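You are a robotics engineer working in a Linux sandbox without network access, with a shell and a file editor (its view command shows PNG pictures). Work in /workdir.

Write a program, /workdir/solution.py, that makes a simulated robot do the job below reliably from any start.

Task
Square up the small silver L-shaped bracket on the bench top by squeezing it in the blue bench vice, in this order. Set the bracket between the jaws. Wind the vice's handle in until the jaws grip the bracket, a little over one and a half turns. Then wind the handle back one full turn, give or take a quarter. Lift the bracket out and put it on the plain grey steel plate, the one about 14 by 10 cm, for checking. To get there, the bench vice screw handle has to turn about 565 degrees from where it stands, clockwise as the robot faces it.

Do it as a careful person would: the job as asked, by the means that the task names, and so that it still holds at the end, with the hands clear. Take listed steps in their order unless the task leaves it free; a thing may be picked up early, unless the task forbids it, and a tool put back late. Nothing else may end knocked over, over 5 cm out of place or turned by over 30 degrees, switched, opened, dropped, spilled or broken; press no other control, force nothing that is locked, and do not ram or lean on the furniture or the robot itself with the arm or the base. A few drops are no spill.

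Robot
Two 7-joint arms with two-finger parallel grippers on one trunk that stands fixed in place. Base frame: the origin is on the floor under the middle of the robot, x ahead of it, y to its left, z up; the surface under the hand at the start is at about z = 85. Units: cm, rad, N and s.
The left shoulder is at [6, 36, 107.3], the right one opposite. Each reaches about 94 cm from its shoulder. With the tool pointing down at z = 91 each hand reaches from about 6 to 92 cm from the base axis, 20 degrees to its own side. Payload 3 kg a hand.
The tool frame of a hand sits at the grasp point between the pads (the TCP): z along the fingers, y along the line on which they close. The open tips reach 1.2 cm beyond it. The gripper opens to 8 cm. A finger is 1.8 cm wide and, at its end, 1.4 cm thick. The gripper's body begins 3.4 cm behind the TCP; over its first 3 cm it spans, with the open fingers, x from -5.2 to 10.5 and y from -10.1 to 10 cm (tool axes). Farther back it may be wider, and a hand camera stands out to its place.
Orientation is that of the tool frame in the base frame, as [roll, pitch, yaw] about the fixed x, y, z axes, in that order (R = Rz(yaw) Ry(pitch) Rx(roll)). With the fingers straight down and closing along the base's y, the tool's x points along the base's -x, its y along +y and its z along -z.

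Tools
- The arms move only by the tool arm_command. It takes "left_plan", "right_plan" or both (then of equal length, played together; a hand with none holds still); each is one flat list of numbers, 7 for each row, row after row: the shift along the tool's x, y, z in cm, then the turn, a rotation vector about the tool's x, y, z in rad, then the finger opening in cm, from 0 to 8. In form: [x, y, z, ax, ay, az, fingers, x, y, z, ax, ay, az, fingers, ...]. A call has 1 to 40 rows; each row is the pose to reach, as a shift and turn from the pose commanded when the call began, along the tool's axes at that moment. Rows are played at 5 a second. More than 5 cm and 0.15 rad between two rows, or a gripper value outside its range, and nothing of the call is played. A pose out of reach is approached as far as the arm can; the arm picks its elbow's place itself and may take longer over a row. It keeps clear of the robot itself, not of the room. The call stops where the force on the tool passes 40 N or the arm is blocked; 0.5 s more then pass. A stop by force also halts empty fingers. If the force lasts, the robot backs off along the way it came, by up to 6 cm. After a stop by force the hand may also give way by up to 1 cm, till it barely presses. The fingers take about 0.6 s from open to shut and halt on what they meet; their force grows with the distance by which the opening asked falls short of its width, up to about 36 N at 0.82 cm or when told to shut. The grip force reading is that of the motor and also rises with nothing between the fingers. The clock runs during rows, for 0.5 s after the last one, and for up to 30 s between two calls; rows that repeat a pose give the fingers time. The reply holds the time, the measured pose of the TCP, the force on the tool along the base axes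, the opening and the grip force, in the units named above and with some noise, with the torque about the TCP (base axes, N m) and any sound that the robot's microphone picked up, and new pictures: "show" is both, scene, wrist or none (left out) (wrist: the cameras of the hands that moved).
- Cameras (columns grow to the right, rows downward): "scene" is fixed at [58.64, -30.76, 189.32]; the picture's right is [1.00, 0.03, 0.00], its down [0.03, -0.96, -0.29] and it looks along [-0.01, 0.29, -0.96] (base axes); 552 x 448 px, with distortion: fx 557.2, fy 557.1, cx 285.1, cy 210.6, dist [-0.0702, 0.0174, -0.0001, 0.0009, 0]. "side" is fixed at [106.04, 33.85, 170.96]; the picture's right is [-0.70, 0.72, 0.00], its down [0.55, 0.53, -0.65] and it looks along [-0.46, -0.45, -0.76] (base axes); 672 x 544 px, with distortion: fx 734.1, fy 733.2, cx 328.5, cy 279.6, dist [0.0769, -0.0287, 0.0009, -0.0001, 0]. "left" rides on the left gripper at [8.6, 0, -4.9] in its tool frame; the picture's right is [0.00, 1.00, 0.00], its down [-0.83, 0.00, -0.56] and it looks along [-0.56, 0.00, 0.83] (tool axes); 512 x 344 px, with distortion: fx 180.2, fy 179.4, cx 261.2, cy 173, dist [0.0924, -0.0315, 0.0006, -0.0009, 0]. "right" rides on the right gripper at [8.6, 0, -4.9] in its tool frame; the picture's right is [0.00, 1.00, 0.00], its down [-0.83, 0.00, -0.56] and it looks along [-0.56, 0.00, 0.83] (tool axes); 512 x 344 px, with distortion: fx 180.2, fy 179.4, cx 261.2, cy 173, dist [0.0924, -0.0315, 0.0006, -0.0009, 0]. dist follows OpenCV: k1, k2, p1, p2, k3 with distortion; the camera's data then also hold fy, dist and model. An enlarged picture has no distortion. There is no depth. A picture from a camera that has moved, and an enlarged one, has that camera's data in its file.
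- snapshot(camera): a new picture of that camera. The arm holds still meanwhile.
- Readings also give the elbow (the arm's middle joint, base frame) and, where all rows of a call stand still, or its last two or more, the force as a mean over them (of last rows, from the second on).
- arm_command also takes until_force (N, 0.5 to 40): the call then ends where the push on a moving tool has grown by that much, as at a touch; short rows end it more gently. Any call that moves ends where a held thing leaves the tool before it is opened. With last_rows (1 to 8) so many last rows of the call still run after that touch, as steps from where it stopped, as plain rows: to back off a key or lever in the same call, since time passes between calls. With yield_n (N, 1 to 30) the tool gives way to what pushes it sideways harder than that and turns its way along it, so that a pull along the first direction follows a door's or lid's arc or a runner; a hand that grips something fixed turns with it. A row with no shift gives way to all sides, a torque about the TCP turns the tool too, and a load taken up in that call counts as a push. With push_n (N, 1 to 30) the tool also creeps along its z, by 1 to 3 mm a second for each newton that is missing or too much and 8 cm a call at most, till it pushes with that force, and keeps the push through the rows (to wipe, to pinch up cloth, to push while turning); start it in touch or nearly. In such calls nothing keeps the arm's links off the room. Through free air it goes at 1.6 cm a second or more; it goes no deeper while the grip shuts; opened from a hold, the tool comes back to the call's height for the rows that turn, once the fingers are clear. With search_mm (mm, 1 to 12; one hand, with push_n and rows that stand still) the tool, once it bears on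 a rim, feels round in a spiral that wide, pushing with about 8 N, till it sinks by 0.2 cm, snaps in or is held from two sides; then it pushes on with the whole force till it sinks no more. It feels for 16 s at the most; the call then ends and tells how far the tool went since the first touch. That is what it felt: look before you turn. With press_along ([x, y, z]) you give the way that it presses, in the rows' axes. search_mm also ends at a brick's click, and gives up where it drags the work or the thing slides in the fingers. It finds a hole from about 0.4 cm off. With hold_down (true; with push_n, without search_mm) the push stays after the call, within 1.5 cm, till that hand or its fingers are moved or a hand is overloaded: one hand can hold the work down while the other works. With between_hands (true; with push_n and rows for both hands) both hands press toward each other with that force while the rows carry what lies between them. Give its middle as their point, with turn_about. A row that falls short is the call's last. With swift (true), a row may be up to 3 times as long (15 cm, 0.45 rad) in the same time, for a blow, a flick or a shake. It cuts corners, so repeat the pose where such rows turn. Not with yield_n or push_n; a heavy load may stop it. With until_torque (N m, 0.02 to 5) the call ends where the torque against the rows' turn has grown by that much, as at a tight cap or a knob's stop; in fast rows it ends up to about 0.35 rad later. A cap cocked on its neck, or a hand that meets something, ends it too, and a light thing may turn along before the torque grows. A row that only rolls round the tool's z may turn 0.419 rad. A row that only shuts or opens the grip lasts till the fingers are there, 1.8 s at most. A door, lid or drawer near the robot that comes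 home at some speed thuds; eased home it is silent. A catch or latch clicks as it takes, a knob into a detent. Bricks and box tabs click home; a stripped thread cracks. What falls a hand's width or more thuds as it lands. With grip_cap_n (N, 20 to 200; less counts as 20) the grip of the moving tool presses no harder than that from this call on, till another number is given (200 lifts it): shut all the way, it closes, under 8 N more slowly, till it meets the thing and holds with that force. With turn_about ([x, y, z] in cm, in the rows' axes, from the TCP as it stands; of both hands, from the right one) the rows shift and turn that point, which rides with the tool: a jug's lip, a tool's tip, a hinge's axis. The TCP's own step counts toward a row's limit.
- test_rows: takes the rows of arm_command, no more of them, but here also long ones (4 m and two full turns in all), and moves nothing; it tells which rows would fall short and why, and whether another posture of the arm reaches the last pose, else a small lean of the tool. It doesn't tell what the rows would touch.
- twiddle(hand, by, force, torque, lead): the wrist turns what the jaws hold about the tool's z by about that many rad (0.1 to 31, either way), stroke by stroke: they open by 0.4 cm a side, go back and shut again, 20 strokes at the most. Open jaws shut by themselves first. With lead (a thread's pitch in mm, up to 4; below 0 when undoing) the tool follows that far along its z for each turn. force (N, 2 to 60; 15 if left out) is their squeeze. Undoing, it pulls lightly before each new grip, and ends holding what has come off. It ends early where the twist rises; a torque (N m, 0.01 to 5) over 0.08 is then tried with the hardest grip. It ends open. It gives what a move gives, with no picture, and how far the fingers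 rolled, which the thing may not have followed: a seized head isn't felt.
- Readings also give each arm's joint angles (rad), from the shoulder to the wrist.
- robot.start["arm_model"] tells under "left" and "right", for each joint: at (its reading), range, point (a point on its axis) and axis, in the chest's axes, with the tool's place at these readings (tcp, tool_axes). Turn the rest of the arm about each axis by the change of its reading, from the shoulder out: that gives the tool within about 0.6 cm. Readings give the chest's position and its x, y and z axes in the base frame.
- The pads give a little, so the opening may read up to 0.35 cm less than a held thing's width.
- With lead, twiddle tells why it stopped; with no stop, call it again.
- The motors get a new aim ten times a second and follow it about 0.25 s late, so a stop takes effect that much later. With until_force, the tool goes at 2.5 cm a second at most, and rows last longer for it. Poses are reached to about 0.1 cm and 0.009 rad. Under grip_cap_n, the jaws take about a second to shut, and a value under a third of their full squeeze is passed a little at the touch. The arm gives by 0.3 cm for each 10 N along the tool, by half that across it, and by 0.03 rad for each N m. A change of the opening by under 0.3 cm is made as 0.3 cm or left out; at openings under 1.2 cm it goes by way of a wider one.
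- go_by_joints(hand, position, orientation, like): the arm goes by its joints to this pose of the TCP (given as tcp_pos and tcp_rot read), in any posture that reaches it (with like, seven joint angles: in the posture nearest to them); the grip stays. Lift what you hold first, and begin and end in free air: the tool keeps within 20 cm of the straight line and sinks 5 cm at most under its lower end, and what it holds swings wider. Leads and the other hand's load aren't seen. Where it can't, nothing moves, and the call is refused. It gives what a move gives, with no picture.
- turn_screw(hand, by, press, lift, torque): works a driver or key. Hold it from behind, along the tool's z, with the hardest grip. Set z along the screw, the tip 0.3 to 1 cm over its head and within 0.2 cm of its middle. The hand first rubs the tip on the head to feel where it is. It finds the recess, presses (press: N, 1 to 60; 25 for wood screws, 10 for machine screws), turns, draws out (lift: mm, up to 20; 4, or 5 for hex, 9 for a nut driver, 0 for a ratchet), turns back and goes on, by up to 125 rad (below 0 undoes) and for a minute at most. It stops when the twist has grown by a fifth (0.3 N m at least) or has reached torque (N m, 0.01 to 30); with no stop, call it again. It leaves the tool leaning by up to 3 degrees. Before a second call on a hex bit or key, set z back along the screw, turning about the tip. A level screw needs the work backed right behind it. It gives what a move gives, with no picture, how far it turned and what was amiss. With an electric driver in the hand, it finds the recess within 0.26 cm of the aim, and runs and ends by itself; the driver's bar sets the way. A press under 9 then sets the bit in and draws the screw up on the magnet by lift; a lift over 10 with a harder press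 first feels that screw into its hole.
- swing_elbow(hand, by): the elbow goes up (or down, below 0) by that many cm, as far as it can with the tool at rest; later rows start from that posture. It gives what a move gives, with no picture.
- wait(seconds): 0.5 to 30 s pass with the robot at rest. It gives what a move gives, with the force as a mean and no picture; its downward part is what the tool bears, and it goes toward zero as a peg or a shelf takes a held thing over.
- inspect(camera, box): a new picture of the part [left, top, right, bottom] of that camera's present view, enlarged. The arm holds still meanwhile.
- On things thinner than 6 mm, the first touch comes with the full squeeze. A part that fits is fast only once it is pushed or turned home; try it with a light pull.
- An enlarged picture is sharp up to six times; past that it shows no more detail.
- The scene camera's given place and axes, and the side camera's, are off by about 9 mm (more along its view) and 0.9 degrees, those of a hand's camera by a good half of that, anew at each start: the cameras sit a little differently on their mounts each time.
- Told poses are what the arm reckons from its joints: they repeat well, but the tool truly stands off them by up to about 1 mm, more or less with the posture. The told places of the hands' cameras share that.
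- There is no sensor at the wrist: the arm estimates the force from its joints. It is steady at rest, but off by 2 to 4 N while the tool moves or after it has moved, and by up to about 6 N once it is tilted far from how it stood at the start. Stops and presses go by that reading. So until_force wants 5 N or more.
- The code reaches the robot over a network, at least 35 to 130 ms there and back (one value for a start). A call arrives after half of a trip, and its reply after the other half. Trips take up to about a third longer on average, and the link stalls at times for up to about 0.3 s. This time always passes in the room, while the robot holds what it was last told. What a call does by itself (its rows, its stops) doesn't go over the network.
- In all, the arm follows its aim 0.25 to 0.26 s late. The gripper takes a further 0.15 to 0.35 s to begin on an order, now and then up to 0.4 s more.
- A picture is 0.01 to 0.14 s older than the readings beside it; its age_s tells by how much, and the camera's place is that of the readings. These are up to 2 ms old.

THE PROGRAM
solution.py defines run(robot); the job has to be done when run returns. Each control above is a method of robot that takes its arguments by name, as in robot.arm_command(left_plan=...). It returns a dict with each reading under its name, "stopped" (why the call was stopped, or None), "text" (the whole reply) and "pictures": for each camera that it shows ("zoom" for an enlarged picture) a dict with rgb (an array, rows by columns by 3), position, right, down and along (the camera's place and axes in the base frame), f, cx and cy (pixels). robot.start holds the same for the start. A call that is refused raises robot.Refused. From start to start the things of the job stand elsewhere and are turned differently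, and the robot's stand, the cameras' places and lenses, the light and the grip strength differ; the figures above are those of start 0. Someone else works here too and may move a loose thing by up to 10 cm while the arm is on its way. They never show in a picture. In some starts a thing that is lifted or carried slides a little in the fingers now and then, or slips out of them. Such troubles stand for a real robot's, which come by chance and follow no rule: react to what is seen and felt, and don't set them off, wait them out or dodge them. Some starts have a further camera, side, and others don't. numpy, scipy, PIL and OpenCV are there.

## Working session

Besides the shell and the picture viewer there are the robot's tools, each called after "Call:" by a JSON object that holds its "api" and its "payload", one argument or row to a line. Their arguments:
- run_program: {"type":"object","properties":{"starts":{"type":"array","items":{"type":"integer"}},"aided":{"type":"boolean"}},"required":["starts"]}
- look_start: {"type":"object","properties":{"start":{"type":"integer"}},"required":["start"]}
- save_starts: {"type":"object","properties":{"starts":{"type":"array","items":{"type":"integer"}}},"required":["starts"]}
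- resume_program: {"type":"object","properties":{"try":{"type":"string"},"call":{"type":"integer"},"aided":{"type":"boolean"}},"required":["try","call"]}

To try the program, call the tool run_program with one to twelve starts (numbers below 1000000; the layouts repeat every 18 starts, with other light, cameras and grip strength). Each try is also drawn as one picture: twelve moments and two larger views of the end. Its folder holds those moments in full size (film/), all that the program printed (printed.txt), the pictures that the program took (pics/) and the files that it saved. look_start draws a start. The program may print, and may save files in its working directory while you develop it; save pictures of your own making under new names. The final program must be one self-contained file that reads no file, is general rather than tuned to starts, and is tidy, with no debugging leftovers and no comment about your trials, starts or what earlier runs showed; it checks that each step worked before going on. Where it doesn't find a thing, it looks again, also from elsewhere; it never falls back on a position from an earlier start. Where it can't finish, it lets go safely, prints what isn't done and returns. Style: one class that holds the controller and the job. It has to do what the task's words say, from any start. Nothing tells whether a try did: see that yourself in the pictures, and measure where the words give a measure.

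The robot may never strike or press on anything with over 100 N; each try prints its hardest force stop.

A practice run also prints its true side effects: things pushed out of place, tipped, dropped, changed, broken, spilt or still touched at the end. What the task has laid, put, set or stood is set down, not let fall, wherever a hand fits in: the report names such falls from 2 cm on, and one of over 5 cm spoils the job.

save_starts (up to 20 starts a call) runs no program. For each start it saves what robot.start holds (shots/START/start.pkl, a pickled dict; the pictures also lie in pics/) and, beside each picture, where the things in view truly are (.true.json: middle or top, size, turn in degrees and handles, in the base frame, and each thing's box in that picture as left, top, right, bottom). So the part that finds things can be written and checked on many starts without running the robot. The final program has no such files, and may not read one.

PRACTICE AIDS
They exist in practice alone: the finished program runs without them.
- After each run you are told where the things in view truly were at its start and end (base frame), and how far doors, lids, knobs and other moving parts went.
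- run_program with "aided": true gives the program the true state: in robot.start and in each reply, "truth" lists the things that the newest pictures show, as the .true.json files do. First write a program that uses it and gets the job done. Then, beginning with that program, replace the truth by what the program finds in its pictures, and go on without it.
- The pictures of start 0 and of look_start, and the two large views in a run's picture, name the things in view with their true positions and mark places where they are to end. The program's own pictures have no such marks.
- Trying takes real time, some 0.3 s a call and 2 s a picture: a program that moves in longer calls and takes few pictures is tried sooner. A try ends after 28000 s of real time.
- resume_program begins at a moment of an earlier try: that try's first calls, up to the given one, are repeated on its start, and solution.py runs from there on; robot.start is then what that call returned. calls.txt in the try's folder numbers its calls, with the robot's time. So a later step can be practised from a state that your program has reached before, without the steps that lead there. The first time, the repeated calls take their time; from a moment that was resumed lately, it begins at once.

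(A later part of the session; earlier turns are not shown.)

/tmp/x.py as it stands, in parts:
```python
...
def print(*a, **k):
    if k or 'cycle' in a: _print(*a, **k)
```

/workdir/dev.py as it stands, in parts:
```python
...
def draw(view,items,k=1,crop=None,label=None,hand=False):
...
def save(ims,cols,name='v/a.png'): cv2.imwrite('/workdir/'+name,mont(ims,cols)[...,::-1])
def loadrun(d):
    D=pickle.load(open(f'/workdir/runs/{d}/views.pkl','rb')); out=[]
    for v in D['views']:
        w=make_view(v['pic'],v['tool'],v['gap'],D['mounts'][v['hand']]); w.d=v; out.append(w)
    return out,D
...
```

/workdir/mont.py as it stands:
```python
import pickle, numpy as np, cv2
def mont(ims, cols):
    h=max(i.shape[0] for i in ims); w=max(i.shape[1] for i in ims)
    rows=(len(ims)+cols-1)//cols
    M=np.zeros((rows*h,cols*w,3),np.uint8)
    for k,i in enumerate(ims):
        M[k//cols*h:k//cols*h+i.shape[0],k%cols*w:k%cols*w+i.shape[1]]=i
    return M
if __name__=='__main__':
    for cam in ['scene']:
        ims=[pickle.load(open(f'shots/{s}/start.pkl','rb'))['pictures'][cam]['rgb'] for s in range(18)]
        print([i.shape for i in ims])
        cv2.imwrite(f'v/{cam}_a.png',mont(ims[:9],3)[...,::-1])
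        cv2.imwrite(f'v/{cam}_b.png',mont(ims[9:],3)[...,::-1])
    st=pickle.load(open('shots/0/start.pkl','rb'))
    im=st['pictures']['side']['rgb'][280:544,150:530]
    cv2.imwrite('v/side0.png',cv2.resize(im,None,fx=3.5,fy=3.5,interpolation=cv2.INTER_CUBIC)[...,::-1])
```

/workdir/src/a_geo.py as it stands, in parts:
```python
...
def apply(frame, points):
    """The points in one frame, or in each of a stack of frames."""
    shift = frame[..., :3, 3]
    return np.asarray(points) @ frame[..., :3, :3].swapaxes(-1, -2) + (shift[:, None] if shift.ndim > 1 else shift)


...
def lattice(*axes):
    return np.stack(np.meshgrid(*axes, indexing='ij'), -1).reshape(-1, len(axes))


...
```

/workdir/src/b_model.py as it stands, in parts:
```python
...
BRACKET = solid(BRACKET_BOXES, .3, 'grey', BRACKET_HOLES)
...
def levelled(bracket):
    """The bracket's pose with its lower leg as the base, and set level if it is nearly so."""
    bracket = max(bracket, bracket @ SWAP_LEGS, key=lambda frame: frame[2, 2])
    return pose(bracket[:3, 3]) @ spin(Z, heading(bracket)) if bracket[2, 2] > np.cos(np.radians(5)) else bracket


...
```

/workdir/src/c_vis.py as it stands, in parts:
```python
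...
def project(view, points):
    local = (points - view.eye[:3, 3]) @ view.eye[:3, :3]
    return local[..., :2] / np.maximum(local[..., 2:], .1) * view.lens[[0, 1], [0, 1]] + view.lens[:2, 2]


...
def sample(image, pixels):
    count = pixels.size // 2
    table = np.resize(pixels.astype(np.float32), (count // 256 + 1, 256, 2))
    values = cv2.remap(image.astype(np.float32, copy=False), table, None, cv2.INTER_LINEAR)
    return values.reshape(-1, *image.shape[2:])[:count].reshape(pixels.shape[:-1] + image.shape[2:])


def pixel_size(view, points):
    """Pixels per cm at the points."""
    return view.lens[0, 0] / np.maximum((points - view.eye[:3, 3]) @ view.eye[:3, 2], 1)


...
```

```bash
cd /workdir; cat mk.sh hook.py drops.py resume.py dev.py lg.sh dr.sh; ls runs; ls runs/016_start2
```

```text
#!/bin/bash
# mk.sh dev [extra.py] | final
cd /workdir; cat src/*.py > solution.py
if [ "$1" = dev ]; then cat hook.py >> solution.py; [ -n "$2" ] && cat $2 >> solution.py; fi
python3 -c "import ast;ast.parse(open('solution.py').read())"; wc -l solution.py


# ================= dev hook
import pickle as _pk, time as _tm, traceback as _tb
np.set_printoptions(precision=2, suppress=True, linewidth=200)
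_log = open('log.txt', 'w'); _views = []
def L(*a): print(*a, file=_log, flush=True)
def F(f): return 'None' if f is None else '%s %s' % (f[:3, 3], Rotation.from_matrix(f[:3, :3]).as_euler('xyz', degrees=True).round(1))
class Proxy:
    def __init__(s, r): s.r = r; s.start = r.start; s.Refused = r.Refused; s.n = 0; s.job = None; s.carried = 0; s.truth = {}
    def __getattr__(s, name):
        def call(**kw):
            s.n += 1
            if name == 'arm_command': kw = inject(s, kw)
            try: rep = getattr(s.r, name)(**kw)
            except Exception as e: L('  !', name, e); raise
            h = s.job.hand
            if getattr(s, 'faked', 0): rep['stopped'] = 'FAKE the held thing left the tool'; s.faked = 0
            if name == 'arm_command':
                snd = [l for l in rep['text'].split('\n') if 'sound' in l or 'heard' in l]
                L('    c%d t%.0f %s n%d%s' % (s.n, rep['time_s'], h[0], len(kw[h + '_plan']) // 7, 'g' if 'until_force' in kw else ''), rep[h + '_tcp_pos'], 'F', rep[h + '_ft_force'], 'gap', rep[h + '_finger_gap'], np.round(rep[h + '_joint angles'], 1), (rep['stopped'] or '')[:110], *snd)
            elif name == 'go_by_joints': L('    c%d t%.0f joints' % (s.n, rep['time_s']), rep[h + '_tcp_pos'], np.round(rep[h + '_joint angles'], 1), rep['stopped'])
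            elif name == 'test_rows':
                if 'short' in rep['text']: L('    test', rep['text'])
            elif 'truth' in rep and name != 'wait':
                for t in rep['truth']:
                    v = {'rough bracket': (t.get('centre'), t.get('yaw'), t.get('tilt')), 'bench vice screw handle': (t.get('now'), t.get('handles')), 'bright steel plate': (t.get('centre'), t.get('yaw'))}.get(t['name'])
                    if v and v != s.truth.get(t['name']): s.truth[t['name']] = v; L('    TRUE', t['name'], v)
            return rep
        return call
def inject(s, kw): return kw
_polish = polish
def polish(shape, guesses, views, freedom, blockers=(), size=1):
    r = _polish(shape, guesses, views, freedom, blockers, size)
    L('    polish', {id(BRACKET): 'br', id(PLATE): 'pl'}.get(id(shape), 'vice'), len(guesses), [getattr(v, 'no', -1) for v in views], '%.2f' % r[0], F(r[1]))
    for v in views[:2]:
        if hasattr(v, 'no'): _views[v.no].setdefault('fits', []).append(({id(BRACKET): 'br', id(PLATE): 'pl'}.get(id(shape), 'vice'), r[0], r[1]))
    return r
class Dev(BracketJob):
    def view_of(self, hand, picture):
        v = super().view_of(hand, picture); v.no = len(_views)
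        _views.append(dict(hand=hand, pic=picture, tool=self.tool(hand), gap=self.state[hand + '_finger_gap'], call=self.robot.n, vice=getattr(self, 'vice', None), plate=getattr(self, 'plate', None), ang=getattr(self, 'crank', 0) + getattr(self, 'wound', 0), wound=getattr(self, 'wound', 0), truth=dict(self.robot.truth)))
        return v
def _wrap(name):
    f = getattr(BracketJob, name)
    def g(self, *a, **k):
        t = _tm.process_time()
        if name not in ('choose', 'measure_vice', 'measure_crank', 'arrived'): L('>', name, *[x if isinstance(x, (str, int, float)) else '' for x in a])
        try: r = f(self, *a, **k)
        except RuntimeError as e: L('< X', name, e); raise
        x = {'measure_vice': lambda: F(self.vice), 'measure_crank': lambda: (r, self.crank, self.wound), 'wind': lambda: (r, self.wound), 'choose': lambda: (r[0], r[1], F(r[2]), r[3]), 'survey': lambda: (self.bench, [m[:3, 3] for m in self.mounts.values()]), 'check_hold': lambda: F(self.held), 'pick': lambda: (F(self.held), self.gap()), 'examine': lambda: (r, F(self.bracket)), 'arrived': lambda: r}.get(name)
        if x: L('<', name, x(), 'cpu%.0f' % (_tm.process_time() - t))
        return r
    setattr(Dev, name, g)
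for _n in 'survey bring find_bracket examine pick put choose check_hold measure_vice measure_crank find_plate wind let_go arrived leave_knob'.split(): _wrap(_n)
def run(robot):
    p = Proxy(robot); job = Dev(p); p.job = job
    try: job.run()
    except Exception: L(_tb.format_exc()); print(_tb.format_exc()[-400:])
    _pk.dump(dict(views=_views, mounts=job.mounts, bench=job.bench, bare=job.bare), open('views.pkl', 'wb'))


import os as _os
_dice = np.random.default_rng(SEED + int(_tm.time()) % 1000)
_armed = [0]
def inject(s, kw):
    job = s.job; key = job.hand + '_plan'; rows = np.reshape(kw[key], (-1, 7))
    if _armed[0] and job.held is not None and len(rows) > 9:
        local = apply(np.linalg.inv(job.vice) @ job.tool(), rows[:, :3])
        near = np.flatnonzero((abs(local[:, 1]) < 14) & (local[:, 2] > 13.5))
        if len(near):
            k = _dice.choice(near); rows = rows[:k + 3].copy(); rows[max(k - 1, 0):, 6] = 8
            L('    DROP at', local[k]); _armed[0] = 0; s.faked = 1
            return {key: rows.ravel().tolist()}
    return kw
def run(robot):
    p = Proxy(robot); job = Dev(p); p.job = job
    n = -1
    try:
        job.survey()
        for n in range(CYCLES):
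            _armed[0] = 1
            job.bring(('vice', 'plate')[n % 2])
    except Exception as e: L(_tb.format_exc()); print('cycle', n, e)
    _pk.dump(dict(views=_views, mounts=job.mounts, bench=job.bench, bare=job.bare), open('views.pkl', 'wb'))
import builtins; _print = builtins.print
def print(*a, **k):
    if k or 'cycle' in a: _print(*a, **k)


def resumed(robot, run, start, hand, bracket, call):
    p = Proxy(robot); now = robot.start
    p.start = _pk.load(open('/workdir/shots/%d/start.pkl' % start, 'rb'))
    job = Dev(p); p.job = job; job.state = now; job.hand = hand
    D = _pk.load(open('/workdir/runs/%s/views.pkl' % run, 'rb'))
    job.mounts, job.bench, job.bare = D['mounts'], D['bench'], D['bare']
    last = [v for v in D['views'] if v['call'] <= call][-1]
    job.vice, job.plate, job.bracket = last['vice'], last['plate'], bracket
    job.wound = last['wound']; job.crank = last['ang'] - last['wound']; job.vice_shape = vice_solid(min(job.wound, GRIP_ANGLE))
    for v in D['views'][2:12]: job.surveyed[v['hand']].append(make_view(v['pic'], v['tool'], v['gap'], D['mounts'][v['hand']]))
    return job
def finish(job, f):
    try: f()
    except Exception: L(_tb.format_exc()); print(_tb.format_exc()[-300:])
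    _pk.dump(dict(views=_views, mounts=job.mounts, bench=job.bench, bare=job.bare), open('views.pkl', 'wb'))
import pickle,numpy as np,cv2,glob,sys,types,os
from mont import mont
src=''.join(open(f).read() for f in sorted(glob.glob('/workdir/src/*.py')))
exec(compile(src,'main','exec'))
np.set_printoptions(precision=2,suppress=True,linewidth=160)
def V(p,mount=np.eye(4)): return make_view(p,pose(*p['tool']),p['gap'],mount)
def start_view(st,h): 
    return make_view(st['pictures'][h],pose(st[h+'_tcp_pos'],Rotation.from_euler('xyz',st[h+'_tcp_rot']).as_matrix()),st[h+'_finger_gap'],np.eye(4))
def load6(s):
    d=pickle.load(open(f'/workdir/runs/006_start{s}/saved.pkl','rb')); st=pickle.load(open(f'/workdir/shots/{s}/start.pkl','rb'))
    f=f'/workdir/runs/006_start{s}/cal.pkl'
    if not os.path.exists(f):
        L=[V(d['lc%d'%i]) for i in range(5)]+[start_view(st,'left')]; R=[V(d['rc%d'%i]) for i in range(5)]+[start_view(st,'right')]
        pickle.dump(calibrate([L,R],85.),open(f,'wb'))
    m,z,n=pickle.load(open(f,'rb'))
    W={}
    for k,p in d.items():
        W[k]=V(p,m[0] if k[:2] in('lc','lv') else m[1]); W[k].truth={t['name']:t for t in p.get('truth',[])}
    for i,h in enumerate(('left','right')):
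        W[h]=start_view(st,h); W[h].eye=W[h].told@m[i]
    return W,z,n
def draw(view,items,k=1,crop=None,label=None,hand=False):
    im=cv2.resize(view.rgb,None,fx=k,fy=k,interpolation=cv2.INTER_CUBIC)
    bl=[(f,s.boxes) for s,f in items]
    for (shape,frame),col in zip(items,[(255,0,0),(255,255,0),(255,0,255),(0,255,255)]*3):
        P=apply(frame,shape.edges); ok=in_sight(view,P,bl)
        for u in project(view,P[ok]): cv2.circle(im,tuple((((u+.5)*k-.5)*16).round().astype(int)),12,col,-1,cv2.LINE_AA,4)
    if hand:
        P=apply(view.hand[0],solid(view.hand[1],.15).edges)
        for u in project(view,P): 
            if abs(u).max()<2000: cv2.circle(im,tuple((((u+.5)*k-.5)*16).round().astype(int)),8,(255,128,0),-1,cv2.LINE_AA,4)
    if crop is not None:
        c,w=crop; u=(project(view,np.array(c))*k).astype(int); im=cv2.getRectSubPix(im,(w,w),(float(u[0]),float(u[1])))
    if label: cv2.putText(im,label,(4,14),0,.45,(255,255,0),1)
    return im
def save(ims,cols,name='v/a.png'): cv2.imwrite('/workdir/'+name,mont(ims,cols)[...,::-1])
def loadrun(d):
    D=pickle.load(open(f'/workdir/runs/{d}/views.pkl','rb')); out=[]
    for v in D['views']:
        w=make_view(v['pic'],v['tool'],v['gap'],D['mounts'][v['hand']]); w.d=v; out.append(w)
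    return out,D
class FakeRobot:
    def __init__(s,n): s.start=pickle.load(open(f'/workdir/shots/{n}/start.pkl','rb'))
def fakejob(run,n):
    D=pickle.load(open(f'/workdir/runs/{run}/views.pkl','rb')); j=BracketJob(FakeRobot(n))
    j.mounts,j.bench,j.bare=D['mounts'],D['bench'],D['bare'].copy(); j.vice=D['views'][-1]['vice']; j.plate=D['views'][-1]['plate']; return j
#!/bin/bash
# lg.sh run [from-pattern] : condensed log
awk -v pat="${2:-.}" '$0~pat{f=1} f' runs/$1/log.txt | grep -v "^> find_bracket\|^> examine\|^> check_hold\|^> let_go\|^> find_plate\|measure_vice" | awk '!/^    c[0-9]+ t/ || /stopped/' | sed 's/np\.int64//; s/np\.float64//g; s/np\.True_/T/; s/np\.False_/F/; s/the force on the tool changed.*/touch/; s/; the comm.*//; s/\] gap \([0-9.]*\) \[[^]]*\]/] gap \1/; s/  */ /g' | cut -c1-140
#!/bin/bash
./lg.sh $1 "> bring" | grep "DROP\|< X\|> bring\|< examine\|arrived\|TRUE rough\|Error\|test " | awk '/TRUE/{t=$0; next} /< examine/{sub(/ TRUE rough bracket/,"",t); print $0, "|", t; next} {print}' | cut -c1-130
002_start0
003_start0
004_start0
005_start0
005_start2
005_start5
006_start0
006_start1
006_start10
006_start11
006_start2
006_start3
006_start4
006_start5
006_start6
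006_start7
006_start8
006_start9
007_start0
008_start1
009_start1
009_start7
010_start1
010_start5
010_start7
010_start8
011_start12
011_start13
011_start17
011_start8
012_start0
013_start0
014_start13
015_start10
015_start2
015_start3
015_start4
016_start2
calls.txt
film
film.png
log.txt
pics
printed.txt
solution.py
views.pkl
```

```bash
cd /workdir; ./lg.sh 016_start2 "> bring" | head -90; cat runs/016_start2/printed.txt | tail -20
```

```text
> bring vice
 polish br 1 [13] 0.60 [ 85. -11.12 86.96] [0. 0. 0.9]
 polish br 1 [13] 0.60 [ 84.99 -11.1 86.96] [ 0. 0. -0.]
 polish br 1 [13] 0.24 [ 78.27 -23.97 88.16] [ 0. 0. -0.1]
 polish br 1 [13] 0.60 [ 85. -11.11 86.96] [0. 0. 0.1]
 polish br 1 [13] 0.59 [ 84.99 -11.1 86.96] [ 0. 0. -0.5]
 polish br 1 [13] 0.21 [ 86.07 -11.1 86.96] [ 0. 0. 179.6]
 polish br 1 [13] 0.13 [81. 2.93 98.39] [ 0. 0. -5.7]
 polish br 1 [13] 0.17 [ 80.39 -22.69 88.16] [ 0. 0. -84.2]
 polish br 1 [15, 14] 0.62 [ 84.99 -11.1 86.94] [-0.2 -0.3 -0.1]
< examine (T, '[ 84.99 -11.1 86.94] [ 0. 0. -0.1]') cpu0
> pick vice
< choose ('right', (41), '[79.6 9.81 97.24] [ 0. 0. -0.]', True) cpu0
 polish br 1 [16] 0.68 [ 84.95 -11.07 86.83] [0. 0. 0.1]
 polish br 1 [17] 0.65 [ 84.96 -11.09 86.88] [0. 0. 0.1]
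 polish br 1 [18] 0.64 [ 84.94 -11.09 86.86] [-0.2 0.1 -0.1]
< pick ('[0.95 0.03 1.5 ] [-179.9 -30. -0.1]', 6.0) cpu1
> put vice
< choose ('right', (0), '[79.6 9.81 97.24] [ 0. 0. -0.]', True) cpu0
 DROP at [-2.61 -5.81 16.69]
< X put it slipped out of the fingers
 TRUE rough bracket ([78.3, -11.9, 87.0], 112.0, 90)
 polish br 1 [20, 19] 0.01 [ 83.85 -11.14 86.73] [ -1.4 -12.2 -12.7]
 polish br 9 [20, 19] 0.61 [ 78.25 -11.98 87. ] [ 0.7 -0.5 -158.1]
< examine (T, '[ 78.25 -11.98 87. ] [ 0. 0. -158.1]') cpu3
> pick vice
< choose ('right', (58), '[79.6 9.81 97.24] [ 0. 0. 180.]', True) cpu0
 polish br 1 [21] 0.43 [ 78.33 -11.99 86.98] [ 0. 0. -157.7]
 polish br 1 [22] 0.41 [ 78.29 -11.98 86.9 ] [ 0. 0. -157.4]
 polish br 1 [23] 0.44 [ 78.27 -12.03 86.83] [ 0.1 -0.1 -157.9]
< pick ('[-1.78 0.02 -0.16] [180. 37.5 179.9]', 6.0) cpu1
> put vice
< choose ('right', (0), '[79.6 9.81 97.24] [ 0. 0. 180.]', True) cpu0
 TRUE rough bracket ([79.6, 9.9, 99.8], 90.0, 90)
 polish br 1 [24] 0.47 [79.66 9.77 99.78] [ -0.6 0.4 180. ]
 polish br 1 [24] 0.46 [79.57 9.79 99.62] [ -0.8 -0.3 -179.9]
< check_hold [-1.78 0.02 -0.16] [180. 37.5 179.9] cpu0
< choose ('right', (0), '[79.67 9.75 97.28] [ 0. 0. 179.9]', True) cpu0
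 c79 t107 r n15g [81.21, 9.79, 98.07] F [-1.0, 0.6, 0.5] gap 6.0 stopped in row 14 (right hand): touch
 TRUE rough bracket ([79.7, 9.9, 97.3], 90.0, 90)
 polish br 1 [26, 25] 0.61 [79.68 9.76 97.32] [ -0.4 -2.3 -179.8]
< examine (T, '[79.68 9.76 97.32] [ 0. 0. -179.8]') cpu0
< arrived True cpu0
> bring plate
 polish br 1 [28, 27] 0.62 [79.69 9.77 97.27] [ -0.4 -2.4 -179.8]
< examine (T, '[79.69 9.77 97.27] [ 0. 0. -179.8]') cpu0
> pick plate
< choose ('right', (58), '[ 84.02 -25.99 88.16] [ 0. 0. 180.]', True) cpu0
 polish br 1 [29] 0.47 [79.78 9.76 97.27] [ 0. 0. 179.8]
 polish br 1 [30] 0.28 [79.76 9.74 97.2 ] [ 0. 0. 179.8]
< X pick the bracket is not where it was
 polish br 1 [32, 31] 0.62 [79.69 9.76 97.32] [ -0.7 -2.4 -179.7]
< examine (T, '[79.69 9.76 97.32] [ 0. 0. -179.7]') cpu0
> pick plate
< choose ('right', (58), '[ 84.02 -25.99 88.16] [ 0. 0. 180.]', True) cpu0
 polish br 1 [33] 0.35 [79.75 9.76 97.15] [ 0. 0. 179.8]
 polish br 1 [34] 0.30 [79.74 9.75 97.17] [ 0. 0. 180.]
< X pick the bracket is not where it was
 polish br 1 [36, 35] 0.62 [79.69 9.77 97.27] [ -0.2 -2.7 -179.8]
< examine (T, '[79.69 9.77 97.27] [ 0. 0. -179.8]') cpu0
> pick plate
< choose ('right', (58), '[ 84.02 -25.99 88.16] [ 0. 0. 180.]', True) cpu0
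 polish br 1 [37] 0.37 [79.75 9.77 97.21] [ 0. 0. 179.8]
 polish br 1 [38] 0.29 [79.74 9.75 97.19] [ 0. 0. 179.7]
< X pick the bracket is not where it was
 polish br 1 [40, 39] 0.61 [79.7 9.75 97.22] [ -0.7 -2.5 -179.6]
< examine (T, '[79.7 9.75 97.22] [ 0. 0. -179.6]') cpu0
> pick plate
< choose ('right', (59), '[ 84.02 -25.99 88.16] [ 0. 0. -90.]', True) cpu0
 polish br 1 [41] 0.51 [79.84 9.84 97.22] [ 0. 0. -178.7]
 polish br 1 [42] 0.15 [79.37 10.03 97.3 ] [ 0. 0. -178.3]
< X pick the bracket is not where it was
 polish br 1 [44, 43] 0.63 [79.7 9.75 97.21] [ -0.7 -2.6 -179.5]
< examine (T, '[79.7 9.75 97.21] [ 0. 0. -179.5]') cpu1
> pick plate
< choose ('right', (58), '[ 84.02 -25.99 88.16] [ 0. 0. 180.]', True) cpu0
 polish br 1 [45] 0.35 [79.77 9.76 97.24] [ 0. 0. 179.7]
 polish br 1 [46] 0.30 [79.75 9.75 97.19] [ 0. 0. 179.8]
< X pick the bracket is not where it was
 polish br 1 [48, 47] 0.62 [79.7 9.77 97.26] [ -0.3 -2.3 -179.7]
< examine (T, '[79.7 9.77 97.26] [ 0. 0. -179.7]') cpu1
> pick plate
< choose ('right', (59), '[ 84.02 -25.99 88.16] [ 0. 0. -90.]', True) cpu0
 polish br 1 [49] 0.49 [79.86 9.88 97.22] [ 0. 0. -179.3]
 polish br 1 [50] 0.28 [79.26 10.08 97.11] [ 0. 0. -178.7]
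< X pick the bracket is not where it was
 polish br 1 [52, 51] 0.63 [79.69 9.75 97.3 ] [ -0.5 -2.3 -179.9]
< examine (T, '[79.69 9.75 97.3 ] [ 0. 0. -179.9]') cpu0
> pick plate
< choose ('right', (58), '[ 84.02 -25.99 88.16] [ 0. 0. 180.]', True) cpu0
cycle 1 the bracket does not get to the plate
```

```bash
cd /workdir; cat > t15.py <<'E'
from dev import *
W,D=loadrun('016_start2')
ims=[]
for n in (21,22,23,29,30,34,41,42,25):
    v=W[n]; f=v.d['fits'][0]
    ims.append(draw(v,[(BRACKET,f[2])],label='%d %.2f'%(n,f[1])))
save(ims,3)
E
python3 t15.py; python3 -c "
import cv2; print(cv2.imread('/workdir/v/a.png').shape)"
```

```text
(1038, 1536, 3)
```

View /workdir/v/a.png

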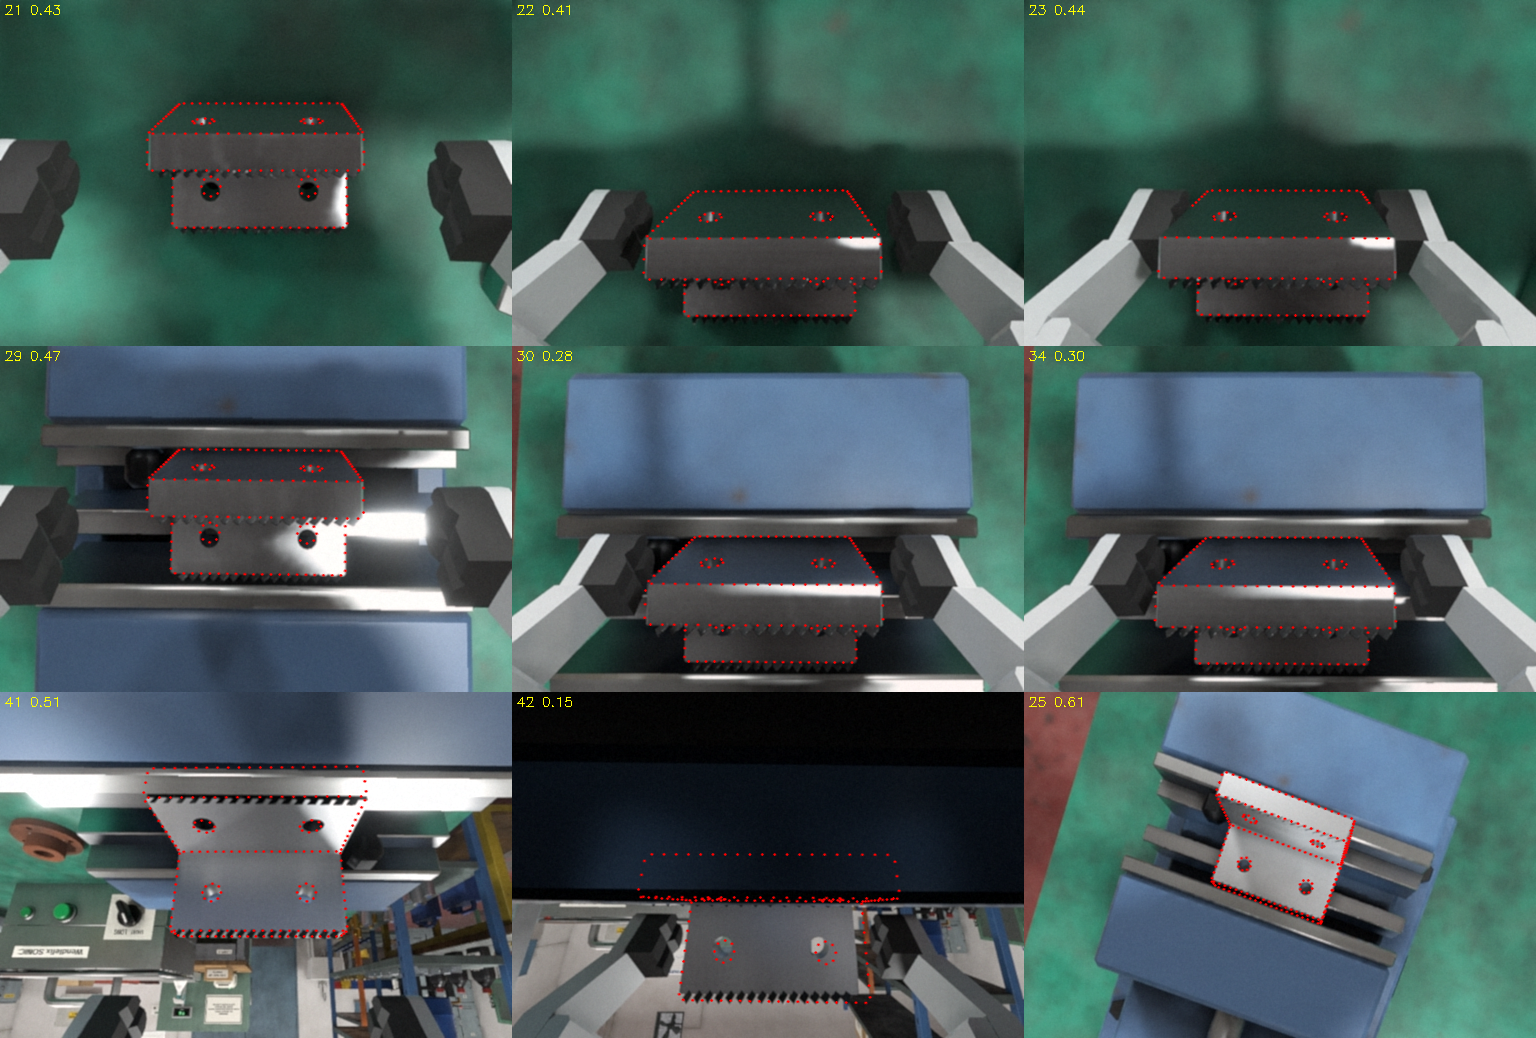

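```bash
cd /workdir; cat > t15.py <<'E'
from dev import *
W,D=loadrun('016_start2')
ims=[]
for n in (14,15,16,19,20,21,25,26,29):
    v=W[n]; f=v.d['fits'][-1]
    u=project(v,f[2][:3,3]); s=pixel_size(v,f[2][:3,3])*9
    im=cv2.getRectSubPix(v.rgb,(int(s),int(s*.8)),(float(u[0]),float(u[1])))
    im=cv2.resize(im,(560,448),interpolation=cv2.INTER_CUBIC)
    im=(255*(im/255.)**.7).astype(np.uint8)
    cv2.putText(im,str(n),(4,14),0,.45,(255,255,0),1)
    ims.append(im)
save(ims,3)
E
python3 t15.py; cat shots/2/pics/*right*.true.json | python3 -c "
import json,sys
for t in json.load(sys.stdin): print(t)" | head -20
```

```text
time_s
things
```

View /workdir/v/a.png

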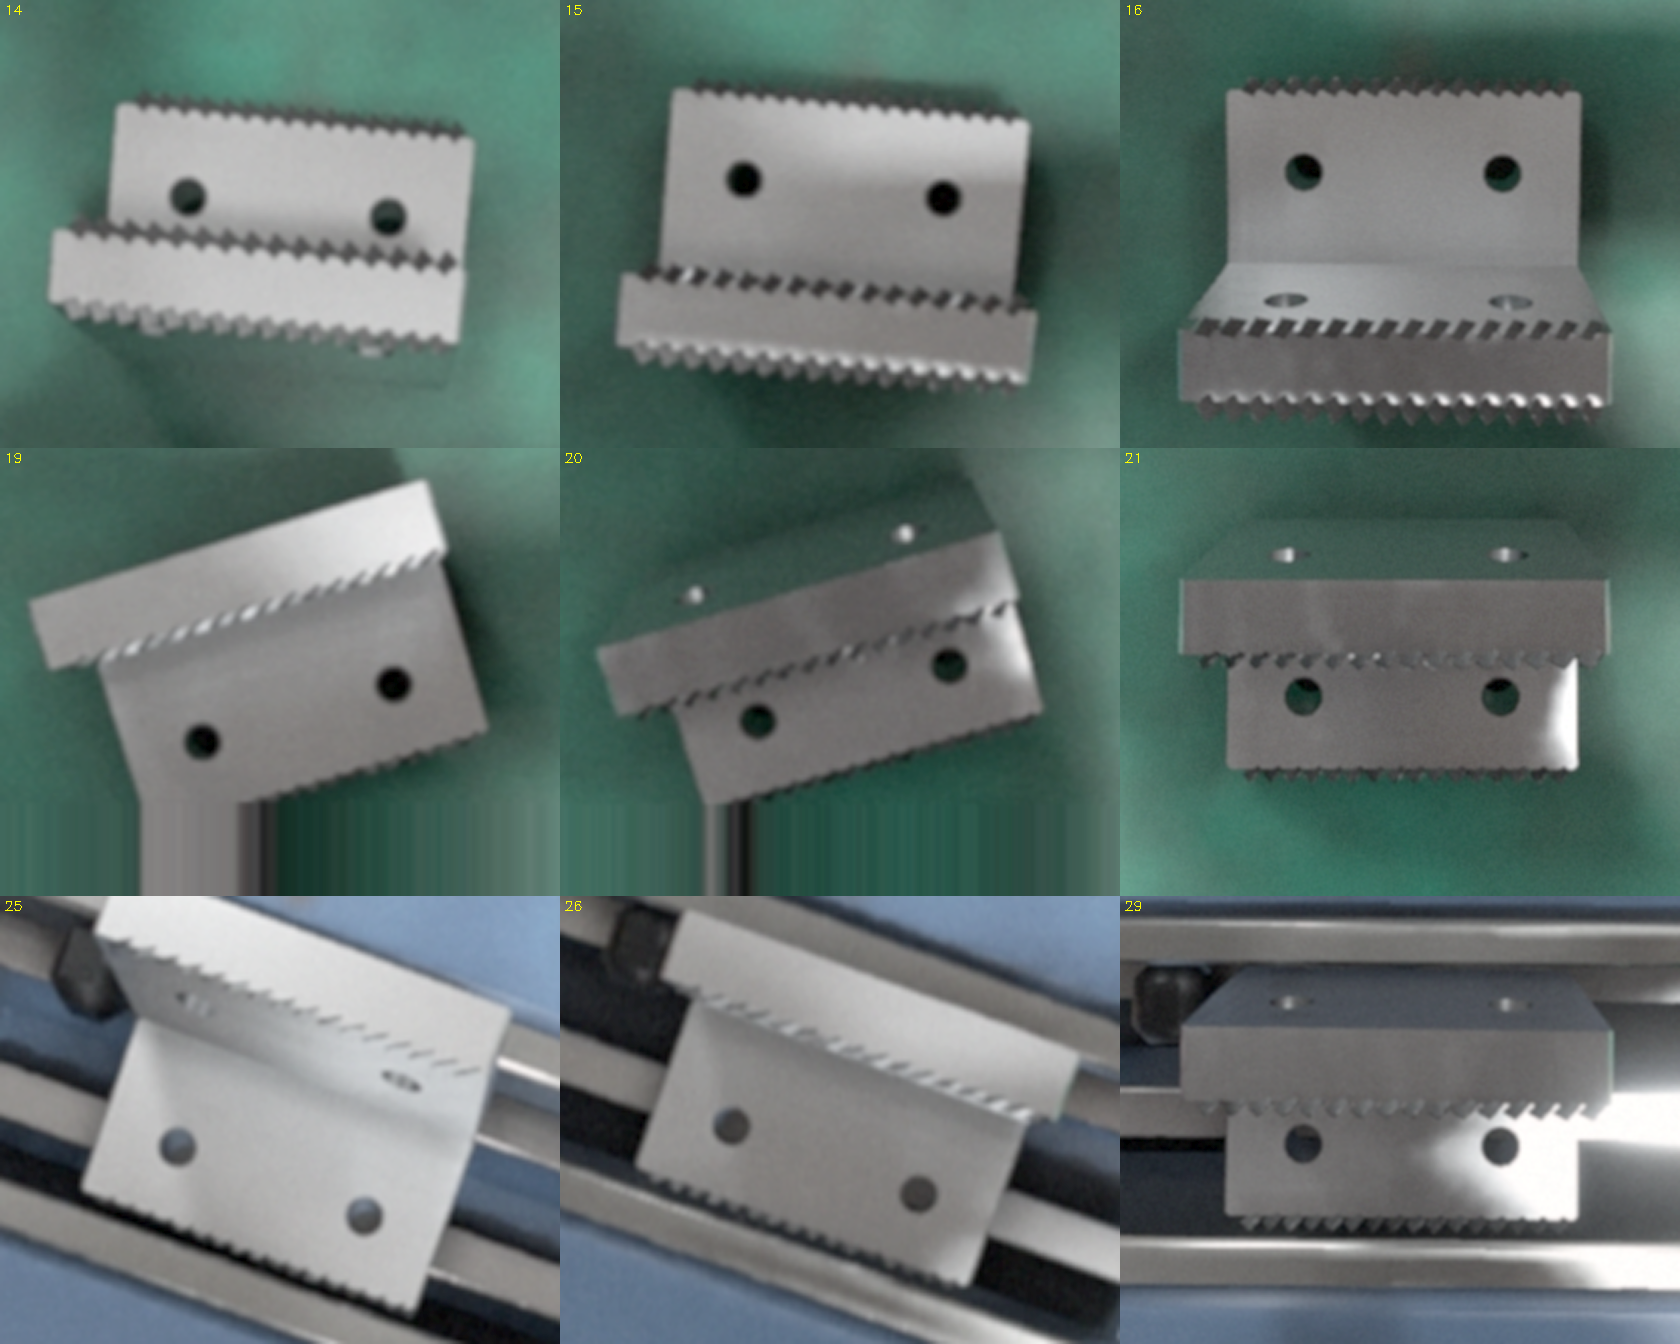

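```bash
cd /workdir; cat > t16.py <<'E'
from dev import *
def rough(view,frame,corner,periods,bl=()):
    ys=np.linspace(-2.6,2.6,105)
    out=[]
    for d in (-.12,-.06,0,.06,.12):
      for dz in (0,.08):
        P=apply(frame,lattice([corner[0]+d],ys,[corner[1]+dz]))
        s=sample(view.log,project(view,P)).mean(1)
        s=s-cv2.GaussianBlur(s[:,None],(1,0),sigmaX=1,sigmaY=5).ravel()
        out.append([abs((s*np.hanning(105)*np.exp(2j*np.pi*ys/p)).sum())/26 for p in periods])
    return np.array(out).max(0)
if __name__=='__main__':
  W,D=loadrun('016_start2')
  per=np.arange(.3,.46,.01)
  print(per)
  for n in (14,15,16,19,20,21,25,26):
    v=W[n]; f=v.d['fits'][-1][2]
    print(n,'out',(100*rough(v,f,(-2,2),per)).round().astype(int)); print(n,' in',(100*rough(v,f,(-1,2),per)).round().astype(int))
E
python3 t16.py
```

```text
[0.3  0.31 0.32 0.33 0.34 0.35 0.36 0.37 0.38 0.39 0.4  0.41 0.42 0.43 0.44 0.45 0.46]
14 out [ 1  2  5 10 13 15 13 10  7  4  2  1  1  1  1  1  1]
14  in [ 1  1  6 14 21 24 22 16  9  4  2  2  2  2  2  2  1]
15 out [ 2  2  8 16 22 24 21 15  9  4  2  2  2  2  2  2  2]
15  in [ 1  1  8 20 30 33 29 21 12  5  2  2  3  3  3  4  4]
16 out [ 3  3 14 34 50 56 50 38 26 16  9  5  4  4  4  3  3]
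16  in [ 2  2 12 29 46 54 51 41 27 14  6  4  4  4  3  3  2]
19 out [1 0 0 0 0 0 0 0 0 0 1 1 1 1 2 1 1]
19  in [ 1  2  6 11 15 16 15 11  8  5  4  3  2  2  2  2  3]
20 out [1 0 0 0 1 1 1 0 0 0 1 1 1 1 1 1 1]
20  in [ 3  3  5  8 12 14 14 11  8  5  4  3  3  3  2  2  2]
21 out [0 0 0 0 0 0 0 0 1 1 1 1 1 1 1 1 1]
21  in [ 5  7 10 11 13 14 12  9  9  9  8  6  6  5  5  5  5]
25 out [1 1 1 1 1 1 1 1 1 1 1 1 1 1 0 0 1]
25  in [1 1 3 6 8 9 8 5 3 2 2 1 1 1 1 1 1]
26 out [0 0 1 1 1 0 1 1 1 1 0 0 0 0 1 1 0]
26  in [ 1  2  2  5  8 10  9  7  5  2  1  2  2  2  2  2  2]
```

```bash
cd /workdir; cat > t17.py <<'E'
from t16 import *
for r in sorted(glob.glob('runs/0[01][0-9]_*/views.pkl')):
    r=r.split('/')[1]
    if r<'008': continue
    try: W,D=loadrun(r)
    except Exception as e: print(r,e); continue
    o=[]
    for i,v in enumerate(W):
        if 'fits' in v.d and v.d['fits'][-1][0]=='br' and v.d['fits'][-1][1]>.45 and 17<pixel_size(v,v.d['fits'][-1][2][:3,3])<22:
            f=levelled(v.d['fits'][-1][2])
            o.append('%d/%d/%d'%tuple(np.round(100*x) for x in (rough(v,f,(-2,2),[.35])[0],rough(v,f,(-1,2),[.35])[0],rough(v,f,(-2,2),[.27,.47]).max())))
    print(r,*o)
E
python3 t17.py
```

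```text
008_start1 20/36/2 35/40/2 19/27/1 31/40/2
009_start1 19/35/1 34/40/3 20/27/2 30/44/2
009_start7 16/28/0 32/38/2 32/35/1 37/40/1 15/29/1 35/42/1
010_start1 20/36/1 35/38/2 17/26/2 30/42/3 24/26/3 20/25/3 19/27/1 30/43/5 35/38/2 41/48/2
010_start5 18/33/1 39/41/4 24/28/1 45/45/2 32/47/3 37/49/2 22/23/1 33/43/2 32/37/2 26/35/2 32/37/2 39/47/2
010_start7 16/28/1 32/37/1 14/29/1 33/42/1 30/34/1 22/28/1 26/29/2 25/29/4 26/29/2 25/32/2 30/34/1 24/29/1 29/30/1 33/36/2
010_start8 17/33/0 29/43/1 39/46/1 37/50/3 20/23/1 26/38/2 35/41/2 31/40/5 28/34/1 37/40/2
011_start12 19/36/1 39/43/3 22/27/1 33/48/5 42/45/3 36/45/8 35/33/1 30/46/3 40/8/1 52/31/2 32/32/3 48/50/4 34/42/2 41/52/3
011_start13 18/32/1 31/42/2 21/31/1 24/40/1 22/30/1 25/46/1 22/31/1 25/41/1 22/30/1 28/44/1 21/30/1 25/44/2 21/31/1 26/39/1 22/32/1 26/39/2 23/31/1 25/44/2 21/32/1 26/42/2 22/31/1 25/44/1 23/31/1 26/38/1
011_start17 18/36/1 38/45/2 18/37/1 38/51/2 29/36/2 33/39/4 32/36/4 33/38/3 39/44/1 28/35/1 0/55/0 0/14/0 30/41/2 42/42/4
011_start8 17/34/1 29/43/1 34/41/2 32/44/7 34/41/3 33/41/4 29/34/1 32/39/2
014_start13 22/30/1 25/39/1 27/22/1 32/38/1 33/22/1 23/26/2 32/24/2 24/26/1 23/29/2 21/26/2
016_start2 14/24/1 25/32/2 0/16/1 1/14/1 1/9/1 0/9/0 0/8/1 0/7/0 1/8/1 0/12/1 1/9/1 0/11/1 0/8/1 0/10/1 1/8/1 0/13/1 1/9/0 1/12/1 1/8/1 0/13/1 1/8/1 1/11/1 1/8/1 1/12/1 1/8/1 1/12/1 0/9/1 1/10/2
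```

```bash
cd /workdir; ./lg.sh 011_start17 "> bring plate" | grep -v "^ c[0-9]" | head -70; cat runs/011_start17/printed.txt | tail
```

```text
> bring plate
 polish br 1 [31, 30] 0.69 [84.98 14.93 97.26] [ 0.3 1. -0. ]
< examine (T, '[84.98 14.93 97.26] [ 0. 0. -0.]') cpu0
> pick plate
< choose ('left', (43), '[79. -6. 86.75] [0. 0. 0.]', False) cpu0
 polish br 1 [32] 0.55 [85.06 14.88 97.3 ] [0. 0. 0.4]
 polish br 1 [33] 0.58 [85.01 14.9 97.27] [0. 0. 0.2]
 TRUE rough bracket ([85.0, 14.8, 97.3], 90.0, 0)
 polish br 1 [34] 0.59 [85. 14.85 97.29] [-0. 0. -0.1]
< pick [1. 0.07 1.31] [179.5 -22.5 0.8] cpu1
> put plate
< choose ('left', (0), '[79. -6. 86.75] [0. 0. 0.]', False) cpu0
 TRUE rough bracket ([78.9, -6.1, 89.3], 90.0, 0)
 polish br 1 [35] 0.58 [79.03 -6.07 89.31] [-0.6 6. 0.6]
 polish br 1 [35] 0.59 [78.88 -6.1 89.27] [0. 0.6 0.2]
< check_hold [1. 0.07 1.31] [179.5 -22.5 0.8] cpu0
< choose ('left', (0), '[79. -6. 86.75] [0. 0. 0.]', False) cpu0
 TRUE rough bracket ([79.0, -6.0, 87.0], 91.0, 0)
 polish br 1 [37, 36] 0.60 [79.04 -5.98 87. ] [0.1 0.3 0.8]
< examine (T, '[79.04 -5.98 87. ] [0. 0. 0.8]') cpu0
 polish pl 1 [38] 0.74 [ 89.23 -20.88 84.75] [0. 0. 1.]
< arrived False cpu0
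> pick plate
< choose ('right', (43), '[ 89.23 -20.88 87.95] [0. 0. 1.]', True) cpu0
 TRUE rough bracket ([72.1, -8.3, 87.0], 88.0, 0)
 polish br 1 [39] 0.01 [78.15 -7.14 87.15] [0. 0. 0.2]
< X pick the bracket is not where it was
 polish br 1 [41, 40] 0.00 [77.68 -6.68 87.02] [ -4.2 -10. 4.7]
 polish br 9 [41, 40] 0.68 [72.07 -8.41 86.93] [ 0.4 -0.3 -1.8]
< examine (T, '[72.07 -8.41 86.93] [ 0. 0. -1.8]') cpu2
> pick plate
< choose ('right', (39), '[ 89.23 -20.88 87.95] [0. 0. 1.]', True) cpu0
 polish br 1 [42] 0.61 [72.07 -8.41 86.92] [ 0. 0. -1.7]
 polish br 1 [43] 0.64 [72.08 -8.4 86.85] [ 0. 0. -1.4]
 TRUE rough bracket ([72.1, -8.4, 87.0], 88.0, 0)
 polish br 1 [44] 0.63 [72.08 -8.46 86.84] [ 0.1 -0. -1.6]
< pick [0.65 0.04 1.62] [-179.9 -37.5 -0.2] cpu1
> put plate
< choose ('right', (0), '[ 89.23 -20.88 87.95] [0. 0. 1.]', True) cpu0
 TRUE rough bracket ([89.2, -20.8, 90.6], 91.0, 0)
 polish br 1 [45] 0.63 [ 89.16 -20.9 90.46] [-0.1 -0.4 1.2]
 polish br 1 [45] 0.62 [ 89.17 -20.93 90.36] [-0.2 0. 1.2]
< check_hold [0.65 0.04 1.62] [-179.9 -37.5 -0.2] cpu0
 polish pl 1 [46] 0.61 [ 88.98 -21.05 84.75] [0. 0. 0.]
< choose ('right', (0), '[ 88.98 -21.05 87.95] [0. 0. 0.]', True) cpu0
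 TRUE rough bracket ([89.0, -20.9, 88.2], 90.0, 0)
 polish br 1 [48, 47] 0.64 [ 88.98 -21.03 88.01] [-0. -0.1 -0.1]
< examine (T, '[ 88.98 -21.03 88.01] [ 0. 0. -0.1]') cpu0
 polish pl 1 [49] 0.67 [ 88.98 -21.03 84.75] [0. 0. 0.]
< arrived True cpu0
On the way to the plate: the bracket is not where it was; trying again.
The bracket was squeezed in the vice and lies on the plate.
```

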